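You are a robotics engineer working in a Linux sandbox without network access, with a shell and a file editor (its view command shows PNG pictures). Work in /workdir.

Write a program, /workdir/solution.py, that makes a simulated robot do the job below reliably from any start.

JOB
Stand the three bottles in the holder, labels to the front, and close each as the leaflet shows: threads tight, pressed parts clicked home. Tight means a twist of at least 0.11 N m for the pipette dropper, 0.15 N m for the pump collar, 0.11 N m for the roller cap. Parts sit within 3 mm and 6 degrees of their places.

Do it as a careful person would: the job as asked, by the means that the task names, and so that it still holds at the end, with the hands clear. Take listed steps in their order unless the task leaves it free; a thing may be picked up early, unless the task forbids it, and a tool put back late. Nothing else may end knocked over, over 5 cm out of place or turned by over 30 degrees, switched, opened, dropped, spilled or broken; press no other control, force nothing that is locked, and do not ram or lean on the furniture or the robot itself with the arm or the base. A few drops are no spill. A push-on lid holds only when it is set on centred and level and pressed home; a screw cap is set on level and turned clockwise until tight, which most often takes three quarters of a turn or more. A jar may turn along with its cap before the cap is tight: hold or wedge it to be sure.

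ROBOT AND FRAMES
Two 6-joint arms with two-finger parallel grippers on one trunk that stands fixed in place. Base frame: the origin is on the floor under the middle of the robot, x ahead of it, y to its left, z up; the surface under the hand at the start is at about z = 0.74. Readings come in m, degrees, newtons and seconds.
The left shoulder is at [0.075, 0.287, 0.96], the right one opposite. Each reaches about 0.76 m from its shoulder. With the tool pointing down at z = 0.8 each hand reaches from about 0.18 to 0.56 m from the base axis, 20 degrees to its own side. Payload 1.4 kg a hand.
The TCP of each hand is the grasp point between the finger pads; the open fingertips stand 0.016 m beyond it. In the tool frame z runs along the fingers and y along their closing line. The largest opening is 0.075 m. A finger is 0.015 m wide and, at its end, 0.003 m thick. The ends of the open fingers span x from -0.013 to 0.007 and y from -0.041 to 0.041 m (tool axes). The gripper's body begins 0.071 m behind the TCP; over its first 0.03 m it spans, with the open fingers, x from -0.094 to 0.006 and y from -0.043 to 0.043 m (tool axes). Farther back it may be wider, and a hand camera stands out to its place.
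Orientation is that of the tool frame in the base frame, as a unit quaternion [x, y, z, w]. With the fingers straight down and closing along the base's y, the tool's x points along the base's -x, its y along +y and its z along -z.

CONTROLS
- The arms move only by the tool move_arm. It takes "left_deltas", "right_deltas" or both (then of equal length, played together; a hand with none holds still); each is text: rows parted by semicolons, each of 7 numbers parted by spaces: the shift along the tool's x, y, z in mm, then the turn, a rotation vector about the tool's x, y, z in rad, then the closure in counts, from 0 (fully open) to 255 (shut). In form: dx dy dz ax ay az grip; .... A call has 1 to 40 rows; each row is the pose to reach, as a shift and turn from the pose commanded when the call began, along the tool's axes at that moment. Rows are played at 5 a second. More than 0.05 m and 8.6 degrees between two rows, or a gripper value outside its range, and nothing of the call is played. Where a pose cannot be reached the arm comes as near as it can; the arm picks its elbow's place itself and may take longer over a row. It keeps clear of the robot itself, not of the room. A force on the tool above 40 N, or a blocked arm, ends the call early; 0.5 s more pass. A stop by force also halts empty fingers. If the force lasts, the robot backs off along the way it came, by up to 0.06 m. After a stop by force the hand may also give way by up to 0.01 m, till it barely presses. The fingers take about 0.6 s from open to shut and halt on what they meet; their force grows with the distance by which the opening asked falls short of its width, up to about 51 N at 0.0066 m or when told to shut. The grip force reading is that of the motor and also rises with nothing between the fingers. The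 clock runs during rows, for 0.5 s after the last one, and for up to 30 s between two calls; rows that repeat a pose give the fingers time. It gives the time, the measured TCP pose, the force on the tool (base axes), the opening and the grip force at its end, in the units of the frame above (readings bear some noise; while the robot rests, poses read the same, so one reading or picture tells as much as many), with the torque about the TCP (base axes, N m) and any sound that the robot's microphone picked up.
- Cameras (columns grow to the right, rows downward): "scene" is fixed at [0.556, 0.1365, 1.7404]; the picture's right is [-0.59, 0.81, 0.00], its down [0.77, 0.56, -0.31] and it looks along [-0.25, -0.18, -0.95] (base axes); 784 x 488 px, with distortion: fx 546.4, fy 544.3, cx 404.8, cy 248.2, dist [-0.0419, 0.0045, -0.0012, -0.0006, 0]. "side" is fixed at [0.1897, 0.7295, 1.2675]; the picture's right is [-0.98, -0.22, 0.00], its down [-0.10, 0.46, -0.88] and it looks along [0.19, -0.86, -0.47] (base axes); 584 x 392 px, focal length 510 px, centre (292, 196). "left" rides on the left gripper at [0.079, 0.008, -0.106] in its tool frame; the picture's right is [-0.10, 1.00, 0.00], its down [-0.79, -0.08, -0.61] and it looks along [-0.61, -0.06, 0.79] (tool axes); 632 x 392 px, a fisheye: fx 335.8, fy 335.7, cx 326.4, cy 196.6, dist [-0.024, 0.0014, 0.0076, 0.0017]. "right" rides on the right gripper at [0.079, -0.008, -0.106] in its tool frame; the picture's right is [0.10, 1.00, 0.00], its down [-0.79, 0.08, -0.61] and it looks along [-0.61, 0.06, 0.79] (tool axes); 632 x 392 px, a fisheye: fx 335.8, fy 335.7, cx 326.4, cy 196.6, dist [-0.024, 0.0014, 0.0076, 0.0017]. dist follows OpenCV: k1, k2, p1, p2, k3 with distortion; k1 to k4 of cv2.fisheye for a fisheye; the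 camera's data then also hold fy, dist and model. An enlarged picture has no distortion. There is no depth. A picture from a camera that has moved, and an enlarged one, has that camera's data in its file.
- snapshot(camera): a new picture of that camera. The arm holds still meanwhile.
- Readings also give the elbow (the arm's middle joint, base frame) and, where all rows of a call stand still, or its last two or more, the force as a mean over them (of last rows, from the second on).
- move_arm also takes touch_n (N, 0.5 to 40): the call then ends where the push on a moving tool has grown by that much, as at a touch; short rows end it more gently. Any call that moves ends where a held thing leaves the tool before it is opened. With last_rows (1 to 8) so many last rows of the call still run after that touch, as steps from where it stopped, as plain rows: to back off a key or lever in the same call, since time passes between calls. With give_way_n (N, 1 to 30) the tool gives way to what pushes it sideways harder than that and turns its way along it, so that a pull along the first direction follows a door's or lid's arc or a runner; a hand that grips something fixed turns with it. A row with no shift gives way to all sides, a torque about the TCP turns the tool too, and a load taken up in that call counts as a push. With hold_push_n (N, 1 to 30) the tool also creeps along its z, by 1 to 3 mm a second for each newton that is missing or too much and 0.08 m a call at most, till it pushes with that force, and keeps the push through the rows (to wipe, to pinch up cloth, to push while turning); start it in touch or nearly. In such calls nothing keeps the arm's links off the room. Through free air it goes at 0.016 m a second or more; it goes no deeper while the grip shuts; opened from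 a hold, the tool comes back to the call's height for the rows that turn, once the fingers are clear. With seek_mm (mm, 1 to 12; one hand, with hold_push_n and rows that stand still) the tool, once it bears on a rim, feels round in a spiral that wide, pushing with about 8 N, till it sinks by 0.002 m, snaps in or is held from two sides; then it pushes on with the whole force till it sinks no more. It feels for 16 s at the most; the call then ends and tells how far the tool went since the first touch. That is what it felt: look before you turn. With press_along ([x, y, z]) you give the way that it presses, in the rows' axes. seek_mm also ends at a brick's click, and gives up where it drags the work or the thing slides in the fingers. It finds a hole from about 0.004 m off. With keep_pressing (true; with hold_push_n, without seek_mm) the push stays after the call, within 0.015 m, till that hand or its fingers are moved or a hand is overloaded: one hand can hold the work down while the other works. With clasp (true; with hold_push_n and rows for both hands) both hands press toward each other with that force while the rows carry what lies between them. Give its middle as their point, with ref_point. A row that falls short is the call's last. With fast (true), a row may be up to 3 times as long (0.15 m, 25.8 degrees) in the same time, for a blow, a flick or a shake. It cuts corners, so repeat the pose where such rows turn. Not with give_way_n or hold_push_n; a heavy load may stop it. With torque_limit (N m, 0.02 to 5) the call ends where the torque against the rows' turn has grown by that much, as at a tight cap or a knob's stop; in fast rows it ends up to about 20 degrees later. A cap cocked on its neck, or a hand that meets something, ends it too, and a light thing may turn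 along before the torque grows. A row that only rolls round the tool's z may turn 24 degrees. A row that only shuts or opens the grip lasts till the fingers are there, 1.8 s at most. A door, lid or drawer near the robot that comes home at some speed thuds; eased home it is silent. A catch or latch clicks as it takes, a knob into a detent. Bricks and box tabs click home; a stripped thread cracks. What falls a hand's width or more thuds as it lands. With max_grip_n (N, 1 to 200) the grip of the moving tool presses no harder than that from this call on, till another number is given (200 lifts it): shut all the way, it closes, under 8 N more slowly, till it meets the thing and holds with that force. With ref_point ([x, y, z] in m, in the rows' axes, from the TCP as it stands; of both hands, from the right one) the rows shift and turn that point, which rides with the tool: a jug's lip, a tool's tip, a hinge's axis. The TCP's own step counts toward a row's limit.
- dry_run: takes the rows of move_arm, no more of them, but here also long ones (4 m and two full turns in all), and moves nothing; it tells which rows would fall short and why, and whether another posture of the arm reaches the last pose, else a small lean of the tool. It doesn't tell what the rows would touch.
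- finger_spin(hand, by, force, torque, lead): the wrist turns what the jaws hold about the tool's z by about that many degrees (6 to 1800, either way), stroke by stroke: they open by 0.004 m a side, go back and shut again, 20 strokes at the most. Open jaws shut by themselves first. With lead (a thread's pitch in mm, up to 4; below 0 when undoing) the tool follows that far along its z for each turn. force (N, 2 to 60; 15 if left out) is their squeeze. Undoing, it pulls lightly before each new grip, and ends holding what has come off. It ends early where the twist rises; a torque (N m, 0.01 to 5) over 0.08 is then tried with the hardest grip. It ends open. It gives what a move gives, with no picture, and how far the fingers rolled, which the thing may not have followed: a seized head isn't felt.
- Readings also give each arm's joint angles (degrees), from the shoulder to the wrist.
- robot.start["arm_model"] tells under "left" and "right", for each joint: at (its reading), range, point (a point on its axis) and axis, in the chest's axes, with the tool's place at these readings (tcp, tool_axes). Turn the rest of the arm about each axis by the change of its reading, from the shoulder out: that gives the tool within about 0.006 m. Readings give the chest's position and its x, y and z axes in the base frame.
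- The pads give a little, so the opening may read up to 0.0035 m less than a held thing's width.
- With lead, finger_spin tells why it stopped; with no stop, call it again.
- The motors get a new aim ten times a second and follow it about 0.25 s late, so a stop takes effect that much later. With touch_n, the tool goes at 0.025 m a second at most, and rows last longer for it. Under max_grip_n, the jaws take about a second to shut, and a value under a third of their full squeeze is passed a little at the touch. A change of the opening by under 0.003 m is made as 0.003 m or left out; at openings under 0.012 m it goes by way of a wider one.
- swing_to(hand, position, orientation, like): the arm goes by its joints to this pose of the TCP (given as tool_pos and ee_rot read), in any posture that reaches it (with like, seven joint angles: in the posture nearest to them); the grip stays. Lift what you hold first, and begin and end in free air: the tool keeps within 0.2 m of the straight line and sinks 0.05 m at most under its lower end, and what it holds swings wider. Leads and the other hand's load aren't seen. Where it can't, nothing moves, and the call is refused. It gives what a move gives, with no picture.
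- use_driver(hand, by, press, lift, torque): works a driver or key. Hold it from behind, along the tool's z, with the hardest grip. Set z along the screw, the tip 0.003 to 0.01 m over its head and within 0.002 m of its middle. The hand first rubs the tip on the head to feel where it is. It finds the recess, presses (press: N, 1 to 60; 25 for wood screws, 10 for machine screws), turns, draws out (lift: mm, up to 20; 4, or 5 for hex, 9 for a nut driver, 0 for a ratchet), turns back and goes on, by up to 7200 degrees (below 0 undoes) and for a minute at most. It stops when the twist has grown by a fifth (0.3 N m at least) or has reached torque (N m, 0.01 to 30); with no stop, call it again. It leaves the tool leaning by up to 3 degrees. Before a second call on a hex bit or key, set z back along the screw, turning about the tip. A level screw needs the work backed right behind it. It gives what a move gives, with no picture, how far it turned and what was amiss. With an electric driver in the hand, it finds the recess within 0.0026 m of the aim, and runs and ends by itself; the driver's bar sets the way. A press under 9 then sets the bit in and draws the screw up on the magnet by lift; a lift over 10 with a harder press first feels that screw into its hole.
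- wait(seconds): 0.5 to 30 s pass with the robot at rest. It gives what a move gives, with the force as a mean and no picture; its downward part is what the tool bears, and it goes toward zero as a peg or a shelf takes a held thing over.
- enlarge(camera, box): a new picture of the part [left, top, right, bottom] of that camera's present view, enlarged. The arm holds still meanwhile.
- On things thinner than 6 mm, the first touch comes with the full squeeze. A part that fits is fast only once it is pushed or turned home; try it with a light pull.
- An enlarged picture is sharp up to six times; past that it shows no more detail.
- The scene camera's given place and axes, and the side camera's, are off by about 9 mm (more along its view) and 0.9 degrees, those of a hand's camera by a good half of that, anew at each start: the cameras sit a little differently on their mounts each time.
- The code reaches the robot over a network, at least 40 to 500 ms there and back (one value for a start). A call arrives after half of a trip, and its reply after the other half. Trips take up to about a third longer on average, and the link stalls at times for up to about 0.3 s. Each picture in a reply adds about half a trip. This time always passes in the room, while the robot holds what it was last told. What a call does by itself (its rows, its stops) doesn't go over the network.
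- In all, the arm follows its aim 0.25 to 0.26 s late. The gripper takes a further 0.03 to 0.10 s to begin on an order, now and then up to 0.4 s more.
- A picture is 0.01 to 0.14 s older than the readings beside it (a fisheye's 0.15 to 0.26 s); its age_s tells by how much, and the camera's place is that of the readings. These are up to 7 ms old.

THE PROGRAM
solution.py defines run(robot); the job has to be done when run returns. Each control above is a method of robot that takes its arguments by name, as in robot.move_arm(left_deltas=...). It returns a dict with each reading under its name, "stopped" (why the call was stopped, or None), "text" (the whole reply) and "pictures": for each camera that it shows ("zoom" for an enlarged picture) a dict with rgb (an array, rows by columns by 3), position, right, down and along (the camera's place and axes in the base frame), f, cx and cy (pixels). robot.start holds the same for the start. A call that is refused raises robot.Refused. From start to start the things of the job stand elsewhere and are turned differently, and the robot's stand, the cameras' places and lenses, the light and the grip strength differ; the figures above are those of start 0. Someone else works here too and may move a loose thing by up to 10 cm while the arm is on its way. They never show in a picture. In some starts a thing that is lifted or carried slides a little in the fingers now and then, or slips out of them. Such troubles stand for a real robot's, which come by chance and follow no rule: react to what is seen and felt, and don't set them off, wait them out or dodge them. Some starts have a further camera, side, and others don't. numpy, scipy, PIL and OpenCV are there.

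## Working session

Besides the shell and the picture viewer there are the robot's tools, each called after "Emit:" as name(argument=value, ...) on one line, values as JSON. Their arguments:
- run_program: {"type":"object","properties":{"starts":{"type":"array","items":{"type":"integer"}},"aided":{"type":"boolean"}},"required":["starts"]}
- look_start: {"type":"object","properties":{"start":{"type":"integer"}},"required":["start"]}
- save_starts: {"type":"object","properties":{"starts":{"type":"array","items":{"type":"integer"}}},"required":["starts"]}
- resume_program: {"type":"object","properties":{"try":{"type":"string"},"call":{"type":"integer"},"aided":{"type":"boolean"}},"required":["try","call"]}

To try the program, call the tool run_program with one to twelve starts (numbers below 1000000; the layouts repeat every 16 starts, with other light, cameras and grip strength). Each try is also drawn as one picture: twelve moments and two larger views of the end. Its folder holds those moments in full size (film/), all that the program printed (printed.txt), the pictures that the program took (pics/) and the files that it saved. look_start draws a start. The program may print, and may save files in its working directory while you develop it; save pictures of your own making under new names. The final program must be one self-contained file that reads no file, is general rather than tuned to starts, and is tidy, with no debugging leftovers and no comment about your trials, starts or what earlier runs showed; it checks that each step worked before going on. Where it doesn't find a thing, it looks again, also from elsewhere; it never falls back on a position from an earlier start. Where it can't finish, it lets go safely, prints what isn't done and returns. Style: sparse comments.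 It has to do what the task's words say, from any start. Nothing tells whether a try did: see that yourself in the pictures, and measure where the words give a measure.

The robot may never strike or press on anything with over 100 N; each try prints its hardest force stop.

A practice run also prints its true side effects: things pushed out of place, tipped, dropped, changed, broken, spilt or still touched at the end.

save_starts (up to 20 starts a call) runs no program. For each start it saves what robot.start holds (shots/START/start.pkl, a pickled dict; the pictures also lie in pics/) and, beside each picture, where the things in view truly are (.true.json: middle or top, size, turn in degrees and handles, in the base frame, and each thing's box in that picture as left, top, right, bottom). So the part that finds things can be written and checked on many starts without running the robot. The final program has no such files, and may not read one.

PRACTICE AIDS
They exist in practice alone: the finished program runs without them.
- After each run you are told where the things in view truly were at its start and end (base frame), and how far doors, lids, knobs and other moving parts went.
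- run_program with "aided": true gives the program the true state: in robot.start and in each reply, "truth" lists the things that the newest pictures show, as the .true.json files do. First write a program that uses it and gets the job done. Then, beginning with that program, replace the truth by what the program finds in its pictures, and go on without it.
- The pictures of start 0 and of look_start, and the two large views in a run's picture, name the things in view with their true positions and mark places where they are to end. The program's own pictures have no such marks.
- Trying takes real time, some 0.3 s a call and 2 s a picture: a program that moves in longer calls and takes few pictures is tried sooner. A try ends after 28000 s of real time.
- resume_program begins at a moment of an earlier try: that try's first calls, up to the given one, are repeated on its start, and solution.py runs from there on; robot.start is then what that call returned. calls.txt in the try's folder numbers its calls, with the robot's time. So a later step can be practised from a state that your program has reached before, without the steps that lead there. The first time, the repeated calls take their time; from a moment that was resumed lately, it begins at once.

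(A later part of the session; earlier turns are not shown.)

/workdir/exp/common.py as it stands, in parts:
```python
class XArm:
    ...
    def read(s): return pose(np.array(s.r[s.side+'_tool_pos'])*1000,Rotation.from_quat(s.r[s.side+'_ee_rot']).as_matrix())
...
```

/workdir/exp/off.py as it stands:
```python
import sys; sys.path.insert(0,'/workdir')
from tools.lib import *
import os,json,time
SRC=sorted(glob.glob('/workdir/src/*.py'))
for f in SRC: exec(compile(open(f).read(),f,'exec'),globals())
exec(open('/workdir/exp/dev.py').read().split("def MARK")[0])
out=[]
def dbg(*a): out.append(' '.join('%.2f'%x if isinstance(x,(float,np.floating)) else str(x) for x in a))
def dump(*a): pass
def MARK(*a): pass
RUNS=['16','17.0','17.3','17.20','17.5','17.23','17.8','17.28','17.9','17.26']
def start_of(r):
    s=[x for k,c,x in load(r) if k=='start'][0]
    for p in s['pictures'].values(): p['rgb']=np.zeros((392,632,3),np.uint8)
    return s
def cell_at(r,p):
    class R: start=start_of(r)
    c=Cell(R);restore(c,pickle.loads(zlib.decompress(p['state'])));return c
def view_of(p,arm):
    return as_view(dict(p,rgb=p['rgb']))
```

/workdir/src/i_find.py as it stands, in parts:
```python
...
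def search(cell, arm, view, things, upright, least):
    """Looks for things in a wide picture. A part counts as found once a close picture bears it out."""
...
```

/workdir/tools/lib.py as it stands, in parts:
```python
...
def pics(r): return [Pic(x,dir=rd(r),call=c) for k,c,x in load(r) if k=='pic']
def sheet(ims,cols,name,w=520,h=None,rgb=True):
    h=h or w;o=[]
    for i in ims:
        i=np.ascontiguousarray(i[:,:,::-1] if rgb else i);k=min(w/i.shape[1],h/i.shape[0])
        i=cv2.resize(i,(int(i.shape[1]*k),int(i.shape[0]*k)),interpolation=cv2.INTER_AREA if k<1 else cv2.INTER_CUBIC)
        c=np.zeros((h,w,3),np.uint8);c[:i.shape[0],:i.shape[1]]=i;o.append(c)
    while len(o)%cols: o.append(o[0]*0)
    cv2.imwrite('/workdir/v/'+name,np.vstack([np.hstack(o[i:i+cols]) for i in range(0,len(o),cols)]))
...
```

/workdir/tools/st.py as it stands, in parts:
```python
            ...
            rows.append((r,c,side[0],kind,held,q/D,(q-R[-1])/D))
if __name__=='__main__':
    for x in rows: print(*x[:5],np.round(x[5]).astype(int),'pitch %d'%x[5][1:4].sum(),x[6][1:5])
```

```bash
cd /workdir && cat exp/dev.py; cat tools/lib.py; cat exp/fchk.py; cat tools/show.py | head -40
```

```text
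import base64, zlib, traceback
NAMES={'capping holder':'holder','dropper show bottle':'brown bottle','spray show bottle':'green bottle','roller show bottle':'blue bottle','spray pump':'pump','neck wiper':'wiper','pipette dropper':'dropper','pump collar':'collar','spray button':'button','spray cover':'cover','roller ball':'ball','roller cap':'cap','closure tray':'rack','show bottle tray':'white tray'}
DBG['truth']={}
def TRUTH(n):
    t=DBG['truth'].get(n)
    return '' if t is None else '<%s %s y%d t%d>'%(n[:6],np.round(np.r_[t['centre'][:2],t['foot_top_z']]*1000).astype(int),t['yaw'],t['tilt'])
def truepose(t):
    n=NAMES[t['name']];c=np.array(t['centre'])*1000;R=rot_z(t['yaw']*DEG)
    if n=='holder': return pose([*c[:2],740],R)@pose([0,2,0])
    if n=='rack': return pose([*c[:2],744],R)@pose([0,72,0])
    if n=='white tray': return pose([*c[:2],744],R)
    if n=='dropper' and t['tilt']>30: return pose(c,rot_z((t['yaw']-90)*DEG)@rot([0,t['tilt']*DEG,0]))@pose([0,0,-49.5])
    return pose([*c[:2],808 if n=='pump' else 744],R)
def from_truth(cell):
    for n,t in DBG['truth'].items():
        th=cell.things[n];th.known=True;th.faces={0};th.put(cell.belief.room,truepose(t),doubt(1.5,.1,.1,.7) if n!='dropper' else doubt(2,2,3,0))
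SKIP=('belief','cell','robot','solid','skin','hull','at','things','arms','frames','seats','holder')
def _enc(cell,v):
    if isinstance(v,list) and v and isinstance(v[0],Grasp): return []
    if isinstance(v,(Frame,Size)): return('@f',cell.belief.frames.index(v))
    if isinstance(v,Arm): return('@a',cell.arms.index(v))
    if isinstance(v,Grasp): return('#g',cell.arms.index(v.arm),v.part.name,HOLDS[v.part.name].index(v.hold),v.spin,v.lean)
    return v
def _dec(cell,v):
    if isinstance(v,tuple) and len(v)==2 and isinstance(v[0],str) and v[0][0]=='@': return (cell.belief.frames if v[0]=='@f' else cell.arms)[v[1]]
    if isinstance(v,tuple) and len(v)==6 and v[0]=='#g': return Grasp(cell.arms[v[1]],cell.things[v[2]],HOLDS[v[2]][v[3]],v[4],v[5])
    return v
def state(cell):
    def d(o):
        o=dict(vars(o))
        if 'chain' in o: o['chain']=vars(o['chain'])
        if 'lens' in o: o['lens']={k:v for k,v in o['lens'].items() if k!='rgb'}
        return {k:_enc(cell,v) for k,v in o.items() if k not in SKIP}
    return dict(objs=[d(o) for o in[cell]+cell.arms+cell.belief.frames],cov=cell.belief.cov)
def restore(cell,S):
    fr=cell.belief.frames
    if len(S['objs'])<len(fr)+3:
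        k=fr.index(cell.things['white tray']);new=fr[k:k+4];del fr[k:k+4];fr+=new;at=0
        for f in fr: n=f.at.stop-f.at.start;f.at=slice(at,at+n);at+=n
        cell.belief.cov[-14:]=cell.belief.cov[:,-14:]=0;cell.belief.cov[-1,-1]=cell.belief.cov[-8,-8]=4e-4
    for o,d in zip([cell]+cell.arms+cell.belief.frames,S['objs']):
        for k,v in d.items():
            if k=='chain': c=Chain.__new__(Chain);vars(c).update(v);v=c
            if k=='lens': v=dict(v,rgb=np.zeros((392,632,3),np.uint8))
            if k!='held': setattr(o,k,_dec(cell,v))
    n=len(S['cov']);cell.belief.cov[:n,:n]=S['cov']
def MARK(tag):
    dbg('=====',tag,'t=%.0f'%DBG.get('clock',0),'real %.0f'%(time.time()-DBG['t0']));dump('mark',(tag,zlib.compress(pickle.dumps(state(DBG['cell'])))))
_call=Cell.call
def _logged(self,name,**k):
    DBG['calls']+=1;r=_call(self,name,**k);DBG['cell']=self
    if r.get('clock') is not None: DBG['clock']=r['clock']
    for t in r.get('truth') or[]:
        if t['name'] in NAMES: DBG['truth'][NAMES[t['name']]]=t
    extra=[l for l in r['text'].split('\n') if l and not l.startswith(('clock','left_','right_','chest','left joints','right joints','truth','stops so far'))]
    if name not in('enlarge','snapshot') and(extra or r['stopped']): dbg('  TEXT',str(extra)[:400])
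    return r
Cell.call=_logged
def _flush():
    if DBG.get('pic') is not None:
        P=DBG['pic'];P['fits']=[(_name(s),T,g,[(_name(b),B) for b,B in bl]) for s,T,g,bl in DBG['draw']];dump('pic',P)
    DBG['pic']=None;DBG['draw']=[]
def _name(s):
    return('F',s.width/1.02,s.margin) if isinstance(s,Fingers) else([n for n in SHAPES if SHAPES[n] is s or LABELLED.get(n) is s]+['?'])[0]
_view=as_view
def as_view(p):
    v=_view(p);_flush();DBG['npic']+=1;cv2.imwrite('p%03d.jpg'%DBG['npic'],np.asarray(p['rgb'])[:,:,::-1],[1,97,cv2.IMWRITE_JPEG_SAMPLING_FACTOR,cv2.IMWRITE_JPEG_SAMPLING_FACTOR_444])
    DBG['pic']=dict({k:v for k,v in p.items() if k!='rgb'},n=DBG['npic'],at=DBG['calls'],truth=dict(DBG['truth']),state=zlib.compress(pickle.dumps(state(DBG['cell']))) if DBG.get('keep') else None);dbg(' pic',DBG['npic'],'f %d'%p['f'])
    return v
def begin(robot):
    DBG['t0']=time.time()
    for t in robot.start.get('truth') or[]:
        if t['name'] in NAMES: DBG['truth'][NAMES[t['name']]]=t
    if RESUME:
        calls,start,S=pickle.loads(base64.b64decode(RESUME));now=robot.start
        class R:
            def __getattr__(s,k): return start if k=='start' else getattr(robot,k)
        cell=Cell(R());cell.robot=robot;restore(cell,pickle.loads(zlib.decompress(S)));DBG['calls']=0;DBG['base']=calls;dump('start',start)
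    else:
        cell=Cell(robot);dump('start',{k:({c:dict(p,rgb=p['rgb'][:1,:1]) for c,p in v.items()} if k=='pictures' else v) for k,v in robot.start.items()})
    DBG['cell']=cell
    return cell
def steps(cell,*todo):
    for tag,f in todo:
        MARK(tag)
        try: f()
        except Exception as e:
            dbg('FAILED',traceback.format_exc()[-700:]);print('FAILED',tag,repr(e));break
    MARK('end');_flush()
import pickle,glob,sys,cv2,numpy as np
np.set_printoptions(precision=2,suppress=True,linewidth=200)
def rd(r):
    r=str(r)
    if '/' in r: return r
    a=r.split('.')
    return sorted(glob.glob('/workdir/runs/%03d_start%s'%(int(a[0]),a[1] if len(a)>1 else '*')))[0]
def load(r):
    o=[]
    with open(rd(r)+'/log.pkl','rb') as f:
        while 1:
            try:o.append(pickle.load(f))
            except EOFError:break
    return o
class Pic(dict):
    def __missing__(s,k):
        if k=='rgb': return cv2.imread(glob.glob(s['dir']+'/p%03d.*'%s['n'])[0])[:,:,::-1].copy()
        raise KeyError(k)
def pics(r): return [Pic(x,dir=rd(r),call=c) for k,c,x in load(r) if k=='pic']
def sheet(ims,cols,name,w=520,h=None,rgb=True):
    h=h or w;o=[]
    for i in ims:
        i=np.ascontiguousarray(i[:,:,::-1] if rgb else i);k=min(w/i.shape[1],h/i.shape[0])
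        i=cv2.resize(i,(int(i.shape[1]*k),int(i.shape[0]*k)),interpolation=cv2.INTER_AREA if k<1 else cv2.INTER_CUBIC)
        c=np.zeros((h,w,3),np.uint8);c[:i.shape[0],:i.shape[1]]=i;o.append(c)
    while len(o)%cols: o.append(o[0]*0)
    cv2.imwrite('/workdir/v/'+name,np.vstack([np.hstack(o[i:i+cols]) for i in range(0,len(o),cols)]))
def src(*names,g=None):
    for n in names:
        f=glob.glob('/workdir/src/%s_*.py'%n)[0]
        exec(compile(open(f).read(),f,'exec'),g)
def draw(v,items,k=1,blockers=(),crop=None):
    im=np.clip(v.rgb,0,255).astype(np.uint8)
    im=cv2.resize(im,None,fx=k,fy=k,interpolation=cv2.INTER_CUBIC);allp=[]
    for s,T in items:
        P,t=v.visible_edges(s,T,[b for b in list(items)+list(blockers) if b[1] is not T])
        if len(P)==0: continue
        Q,uv,n=v.outline(P,t,T);off,cl=v.nearest_edges(uv,n,2.0)
        for u,o,c in zip((uv+.5)*k-.5,off,cl):
            cv2.circle(im,(int(round(u[0])),int(round(u[1]))),1,(0,255,0) if c>.5 and abs(o)<.8 else (255,0,0),-1);allp.append(u)
    if crop is not None and allp:
        a=np.maximum(np.min(allp,0)-crop,0).astype(int);b=(np.max(allp,0)+crop).astype(int);im=im[a[1]:b[1],a[0]:b[0]]
    return im
def fitdims(G,make,x0,sig,obs,prior,rounds=3,reach=(4,3,2),gap=5,verbose=True):
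    """obs: list of [view,T,mean,blockers]; refines dims and poses together (Schur complement)."""
    from scipy.spatial import cKDTree
    x=np.array(x0,float);x0=x.copy();sig=np.array(sig,float)
    for it in range(rounds*3):
        r=reach[min(it//3,len(reach)-1)];H=np.diag(1/sig**2);b=H@(x0-x);S=make(x);keep=[];res=[]
        Sd=[make(x+0.05*np.eye(len(x))[j]) for j in range(len(x))]
        for o in obs:
            v,T,mean,bl=o[:4];pr=o[4] if len(o)>4 else prior
            P,t=v.visible_edges(S,T,bl,gap)
            if len(P)<8: continue
            Q,uv,n=v.outline(P,t,T);off,cl=v.nearest_edges(uv,n,r)
            g=np.c_[n,-(n*Q[:,:2]).sum(1)/Q[:,2]]*v.f/Q[:,2:]@T[:3,:3];J=np.c_[g,np.cross(P,g)];D=[]
            for s in Sd:
                P2,t2=s.edges(G['inv'](T)[:3,3],gap*np.linalg.norm(T[:3,3])/v.f);d,i=cKDTree(np.c_[P2,t2*3]).query(np.c_[P,t*3])
                e=P2[i]-P;tm=G['unit'](t+t2[i]);e-=tm*(e*tm).sum(1)[:,None];e[np.linalg.norm(e,axis=1)>.12]=0
                D.append((e*g).sum(1)/.05)
            D=np.array(D).T;w=cl/(1+(off/(r/3))**2)**2*min(1,60/len(P))/.3**2
            A=J.T@(w[:,None]*J)+pr;B=J.T@(w[:,None]*D);a=J.T@(w*off)+pr@G['twist'](G['inv'](T)@mean);Ai=np.linalg.inv(A)
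            H+=D.T@(w[:,None]*D)-B.T@Ai@B;b+=D.T@(w*off)-B.T@Ai@a;keep.append((o,Ai,a,B));res.append((cl*np.exp(-.5*(off/.8)**2)).mean())
        dx=np.linalg.solve(H,b);x+=dx
        for o,Ai,a,B in keep:o[1]=o[1]@G['from_twist'](Ai@(a-B@dx))
    if verbose: print('dims',x,'\n  sd',np.sqrt(np.diag(np.linalg.inv(H))),'support',np.round(np.mean(res),3),np.round(np.min(res),3))
    return x
def plots(panels,cols,name,w=260,h=220):
    """panels: list of (title,[(x,y,style,colour index)])"""
    C=[(200,0,0),(0,140,255),(0,160,0),(0,0,220),(180,0,180),(120,120,0),(0,0,0),(130,130,130)];ims=[]
    for title,ser in panels:
        im=np.full((h,w,3),255,np.uint8);X=np.concatenate([s[0] for s in ser]);Y=np.concatenate([s[1] for s in ser])
        x0,x1,y0,y1=X.min(),X.max()+1e-6,Y.min(),Y.max()+1e-6
        f=lambda x,y:(int(8+(x-x0)/(x1-x0)*(w-16)),int(h-18-(y-y0)/(y1-y0)*(h-38)))
        cv2.line(im,f(x0,0),f(x1,0),(200,)*3);cv2.line(im,f(0,y0),f(0,y1),(200,)*3);cv2.rectangle(im,(0,0),(w-1,h-1),(0,0,0))
        for x,y,st,c in ser:
            p=[f(a,b) for a,b in zip(x,y)]
            if '-' in st: cv2.polylines(im,[np.array(p)],False,C[c%8],1,cv2.LINE_AA)
            if 'o' in st:
                for q in p: cv2.circle(im,q,2,C[c%8],-1,cv2.LINE_AA)
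        cv2.putText(im,title,(4,12),0,.42,(0,0,0),1,cv2.LINE_AA);cv2.putText(im,'x %.2f..%.2f  y %.2f..%.2f'%(x0,x1,y0,y1),(4,h-4),0,.42,(0,0,0),1,cv2.LINE_AA);ims.append(im)
    sheet(ims,cols,name,w,h,rgb=False)
def show(G,r,ns,name='a.jpg',cols=4,w=480,plain=False,crop=None):
    P={p['n']:p for p in pics(r)};ims=[];S=lambda n:G['Fingers'](*n[1:]) if isinstance(n,tuple) else G['SHAPES'][n]
    for n in ns:
        p=P[n];v=G['as_view'](dict(p,rgb=p['rgb']));im=np.clip(v.rgb,0,255).astype(np.uint8)
        if not plain:
            for s,T,g,bl in p['fits']:
                if s=='?': continue
                Q,t=v.visible_edges(S(s),T,[(S(b),B) for b,B in bl],7)
                if len(Q)==0: continue
                _,uv,nn=v.outline(Q,t,T);off,cl=v.nearest_edges(uv,nn,2.0)
                for u,o,c in zip(uv,off,cl): cv2.circle(im,(int(round(u[0])),int(round(u[1]))),1,((0,255,0) if g else(255,255,0)) if c>.5 and abs(o)<.8 else (255,0,0),-1)
        im=np.ascontiguousarray(im[::-1,::-1] if im.shape[0]==im.shape[1] else im);cv2.putText(im,str(n),(5,28),0,1,(255,0,255),2);ims.append(im)
    sheet(ims,cols,name,w)
exec(open('/workdir/exp/off.py').read())
def lookout(*a): return True
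for r in (sys.argv[2:] or RUNS):
    P={p['n']:p for p in pics(r)};c=cell_at(r,P[3]);print('=====',r);t0=time.time();npic=0
    for t in c.things.values(): t.known=False
    for n,a,zs,want in((3,0,(),['holder']),(4,0,(5,6,7),['white tray',*TRAY_LOADS['white tray']]),(8,1,(),['holder']),(9,1,range(10,16),['grey tray',*TRAY_LOADS['grey tray']])):
        arm=c.arms[a];arm.joints.moved_to(cell_at(r,P[n]).arms[a].q,1);DBG['truth']=P[n]['truth'];v=view_of(P[n],arm);out.clear()
        def picture(point,span):
            global npic
            if span==380: return v
            npic+=1;Z=[]
            for z in zs:
                w=view_of(P[z],arm);uv=w.project(apply(inv(arm.camera.pose()),point))
                if w.shows(uv,(span-30)/2.4*w.f/400): Z.append((norm(uv-w.centre),z))
            if not Z: out.append('  (no zoom)');return v
            return view_of(P[min(Z)[1]],arm)
        arm.picture=picture
        look_over(c,arm,np.array({3:(480,-40,740),4:(500,180,740),8:(480,-90,740),9:(450,-360,740)}[n]),0,[c.things[w] for w in want])
        for l in out:
            if sys.argv[1]=='v' and 'fit' not in l or ('rivals' in l or 'label' in l) and sys.argv[1]=='r' or 'label' in l and sys.argv[1]=='l': print(n,l[:200])
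    print('missing',[t.name for t in c.things.values() if not t.known],'%.0fs'%(time.time()-t0),npic,'zooms; err',' '.join('%s %.0f'%(t.name[:4],norm((t.centre()-apply(truepose(DBG['truth'][t.name]),t.middle))[:2])) for t in c.things.values() if t.known and t.name in DBG['truth']),'yaw',[(round(wrap(bearing(c.things[b].pose()[:3,0])-DBG['truth'][b]['yaw']*DEG)/DEG),len(c.things[b].faces)) for b in BOTTLES])
import sys; sys.path.insert(0,'/workdir')
from tools.lib import *
src('a','b','c','d','e',g=globals())
a=sys.argv[2:];plain='plain' in a;ns=[]
for x in a:
    if x[0].isdigit(): r=[int(y) for y in x.split('-')];ns+=list(range(r[0],r[-1]+1))
c=min(len(ns),4 if len(ns)<=12 else 6)
show(globals(),sys.argv[1],ns,cols=c,w=min(632,1600//c if len(ns)<=12 else 1920//c),plain=plain)
```

```bash
cd /workdir && for s in 1 2 3 4 8 15; do echo "--- $s"; grep -E "TROUBLE|LOOK|FOUND" runs/033_start$s/log.txt | awk '/TROUBLE/{f=1} f' | cut -c1-170 | head -14; done
```

```text
--- 1
[41] TROUBLE dropped brown bottle in row 8
[44] LOOK left [492.45  24.15 740.  ] 0 ['brown bottle']
[48]  FOUND brown bottle [474.07 116.52 762.27] [-0.02  1.    0.01] <brown  [469 121 744 778] y-179 t90>
[84] TROUBLE the brown bottle isn't where it was
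[88] LOOK left [444.12 131.76 740.  ] 0 ['brown bottle']
[91]  FOUND brown bottle [450.49 137.74 781.87] [-0.01 -0.    1.  ] <brown  [440 140 744 818] y140 t0>
[140] TROUBLE dropped green bottle in row 4
[143] LOOK left [475.84 184.26 740.  ] 0 ['green bottle']
[146]  FOUND green bottle [480.44 204.14 781.5 ] [ 0.   -0.01  1.  ] <green  [476 202 744 818] y-117 t0>
[185] TROUBLE dropped blue bottle in row 6
[188] LOOK left [517.63 128.73 740.  ] 0 ['blue bottle']
[191]  FOUND blue bottle [537.88 167.64 781.47] [-0.  0.  1.] <blue b [533 167 744 818] y-121 t0>
--- 2
[49] TROUBLE dropped brown bottle in row 7
[52] LOOK left [532.55 -19.81 740.  ] 0 ['brown bottle']
[56]  FOUND brown bottle [555.7   32.54 781.42] [-0.01  0.01  1.  ] <brown  [545  38 744 818] y-96 t0>
[95] TROUBLE dropped green bottle in row 7
[98] LOOK left [473.54  12.21 740.  ] 0 ['green bottle']
[103] LOOK left [473.54  12.21 740.  ] 0.900 ['green bottle']
[106] LOOK left [473.54  12.21 740.  ] -0.900 ['green bottle']
[109]  FOUND green bottle [526.04  86.51 760.27] [ 1.   -0.08 -0.  ] <green  [525  82 744 778] y-96 t90>
[121] TROUBLE dropped blue bottle in row 6
[148] TROUBLE the green bottle isn't where it should be
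[152] LOOK left [478.68  69.52 740.  ] 0 ['green bottle']
[157] LOOK left [478.68  69.52 740.  ] 0.900 ['green bottle']
[161] LOOK left [478.68  69.52 740.  ] -0.900 ['green bottle']
[165]  FOUND blue bottle [469.79 128.38 761.6 ] [-1.    0.04 -0.01] <blue b [467 126 744 778] y-94 t90>
--- 3
[43] TROUBLE dropped brown bottle in row 8
[46] LOOK left [593.1  -7.5 740. ] 0 ['brown bottle']
[49]  FOUND brown bottle [620.04  86.07 760.95] [0.26 0.97 0.01] <brown  [605  99 744 778] y44 t90>
[49] TROUBLE no arm can take the brown bottle to its place
[52] TROUBLE no arm can take the brown bottle to its place
[55] TROUBLE no arm can take the brown bottle to its place
[58] TROUBLE no arm can take the brown bottle to its place
[61] TROUBLE no arm can take the brown bottle to its place
[64] TROUBLE no arm can take the brown bottle to its place
[67] TROUBLE no arm can take the brown bottle to its place
[70] TROUBLE no arm can take the brown bottle to its place
[85] TROUBLE dropped green bottle in row 7
[88] LOOK left [551.22  33.91 740.  ] 0 ['green bottle']
[93] LOOK left [551.22  33.91 740.  ] 0.900 ['green bottle']
--- 4
[42] TROUBLE dropped brown bottle in row 5
[45] LOOK right [608.88 -68.45 740.  ] 0 ['brown bottle']
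[48]  FOUND brown bottle [603.99  16.78 781.37] [-0. -0.  1.] <brown  [595  25 744 818] y-126 t0>
[106] TROUBLE dropped green bottle in row 6
[109] LOOK left [569.2   88.12 740.  ] 0 ['green bottle']
[112]  FOUND green bottle [525.64 142.3  765.21] [-0.89  0.45 -0.01] <green  [514 147 744 778] y-125 t90>
[112] TROUBLE no arm can take the green bottle to its place
[115] TROUBLE no arm can take the green bottle to its place
[118] TROUBLE no arm can take the green bottle to its place
[120] TROUBLE no arm can take the green bottle to its place
[122] TROUBLE no arm can take the green bottle to its place
[124] TROUBLE no arm can take the green bottle to its place
[126] TROUBLE no arm can take the green bottle to its place
[128] TROUBLE no arm can take the green bottle to its place
--- 8
[44] TROUBLE dropped brown bottle in row 6
[47] LOOK left [448.21 109.14 740.  ] 0 ['brown bottle']
[51] LOOK left [448.21 109.14 740.  ] 0.900 ['brown bottle']
[53] LOOK left [448.21 109.14 740.  ] -0.900 ['brown bottle']
[58] LOOK left [460.   0. 740.] 0 ['brown bottle']
[62] LOOK left [460. 250. 740.] 0 ['brown bottle']
[65] LOOK left [300.   0. 740.] 0 ['brown bottle']
[68] LOOK left [600.   0. 740.] 0 ['brown bottle']
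[73] LOOK left [300. 250. 740.] 0 ['brown bottle']
[76] LOOK left [448.21 109.14 740.  ] 0.450 ['brown bottle']
[81] LOOK left [448.21 109.14 740.  ] -0.450 ['brown bottle']
[84]  FOUND brown bottle [535.55 173.79 777.55] [-0.02  0.01  1.  ] <brown  [550 170 737 789] y-100 t104>
[88] TROUBLE the brown bottle isn't where it was
[92] LOOK left [536.4  174.46 740.  ] 0 ['brown bottle']
--- 15
[47] TROUBLE dropped brown bottle in row 8
[50] LOOK left [488.11  75.51 740.  ] 0 ['brown bottle']
[54]  FOUND brown bottle [576.75  98.74 762.11] [ 0.95 -0.3   0.  ] <brown  [570 113 740 774] y162 t90>
[135] TROUBLE dropped green bottle in row 5
[138] LOOK left [546.63 249.86 740.  ] 0 ['green bottle']
[141]  FOUND green bottle [541.62 314.36 781.58] [-0.  0.  1.] <green  [527 329 744 818] y-96 t0>
[180] TROUBLE dropped blue bottle in row 7
[183] LOOK left [607.11 162.25 740.  ] 0 ['blue bottle']
[190]  FOUND blue bottle [582.32 205.94 764.52] [0.99 0.1  0.04] <blue b [578 223 744 785] y98 t90>
[192] TROUBLE the blue bottle isn't where it should be
[196] LOOK left [582.32 205.94 740.  ] 0 ['blue bottle']
[199]  FOUND blue bottle [553.43 269.61 764.43] [ 0.95 -0.32  0.  ] <blue b [541 285 744 778] y46 t90>
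```

```bash
cd /workdir && cat > exp/lostpics.py <<'E'
exec(open('/workdir/exp/off.py').read())
import re
def lost_views(r):
    """(picture number, names wanted, arm) for each wide view after a trouble"""
    L=open(rd(r)+'/log.txt').read().split('\n');o=[];seen=False
    for i,l in enumerate(L):
        seen|='TROUBLE' in l
        if seen and ' LOOK ' in l:
            for m in L[i+1:i+8]:
                if ' LOOK ' in m: break
                k=re.search(r' pic (\d+) f (\d+)',m)
                if k: o.append((int(k[1]),eval(l[l.rindex('['):]),int('right' in l)));break
    return o
if __name__=='__main__':
    for r in sys.argv[1:]: print(r,[(n,[x[:2] for x in w]) for n,w,a in lost_views(r)])
E
python3 exp/lostpics.py 33.1 33.2 33.3 33.4 33.8 33.15 32.52 32.55 | cut -c1-900
```

```text
33.1 [(22, ['br']), (37, ['br']), (57, ['gr']), (74, ['bl'])]
33.2 [(27, ['br']), (43, ['gr']), (47, ['gr']), (49, ['gr']), (64, ['gr']), (68, ['gr']), (71, ['gr']), (75, ['gr']), (76, ['gr']), (77, ['gr']), (78, ['gr']), (80, ['gr']), (81, ['gr']), (85, ['gr']), (86, ['gr']), (89, ['gr']), (92, ['gr']), (93, ['gr']), (98, ['gr']), (99, ['gr']), (101, ['gr']), (103, ['gr']), (104, ['gr']), (106, ['gr']), (107, ['gr']), (108, ['gr']), (109, ['gr']), (110, ['gr']), (111, ['gr']), (114, ['bl']), (117, ['bl']), (119, ['bl']), (127, ['bl']), (131, ['bl']), (144, ['bl']), (153, ['bl'])]
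33.3 [(25, ['br']), (31, ['gr']), (35, ['gr']), (58, ['bl'])]
33.4 [(23, ['br']), (45, ['gr']), (51, ['bl'])]
33.8 [(25, ['br']), (28, ['br']), (29, ['br']), (33, ['br']), (36, ['br']), (38, ['br']), (40, ['br']), (42, ['br']), (44, ['br']), (48, ['br']), (52, ['br']), (55, ['br']), (58, ['br']), (60, ['br']), (61, ['br']), (64, ['br']), (66, ['br']), (68, ['br']), (70, ['br']), (74, ['br']), (77, ['br']), (81, ['br']), (84, ['br']), (87, ['br']), (90, ['br']), (93, ['br']), (94, ['br']), (96, ['br']), (97, ['br']), (99, ['br']), (101, ['br']), (105, ['br']), (109, ['br']), (113, ['br']), (115, ['br']), (118, ['br']), (120, ['br']), (122, ['br']), (125, ['br']), (126, ['br']), (128, ['br']), (130, ['br']), (134, ['br']), (137, ['br']), (140, ['br']), (143, ['br']), (146, ['br']), (148, ['br']), (149, ['br']), (151, ['br']), (152, ['br']), (153, ['br']), (154, ['br']), (158, ['br']), (161, ['br']), (165, ['br']), (167, ['br']), (170, ['br']), (172, ['br']), (173, ['br']), (176, ['br']), (179, ['b
33.15 [(28, ['br']), (59, ['gr']), (75, ['bl']), (80, ['bl'])]
32.52 [(29, ['br'])]
32.55 [(144, ['co']), (145, ['co']), (146, ['co']), (147, ['co']), (151, ['co']), (152, ['co']), (156, ['co'])]
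```

```bash
cd /workdir && cat > /tmp/s.py <<'E'
import sys; sys.path.insert(0,'/workdir')
from tools.lib import *
ims=[]
for r,n in (('33.2',43),('33.2',47),('33.2',64),('33.2',71),('33.3',31),('33.8',25),('33.8',29),('33.15',75),('33.4',45)):
    p=[p for p in pics(r) if p['n']==n][0];im=np.ascontiguousarray(p['rgb']);cv2.putText(im,'%s %d'%(r,n),(5,28),0,1,(255,0,255),2);ims.append(im);print(im.shape,round(p['f']),end=' ')
sheet(ims,3,'a.jpg',600,400)
E
python3 /tmp/s.py
```

```text
(632, 632, 3) 545 (632, 632, 3) 548 (632, 632, 3) 545 (632, 632, 3) 548 (632, 632, 3) 552 (632, 632, 3) 538 (632, 632, 3) 530 (632, 632, 3) 543 (632, 632, 3) 552 
```

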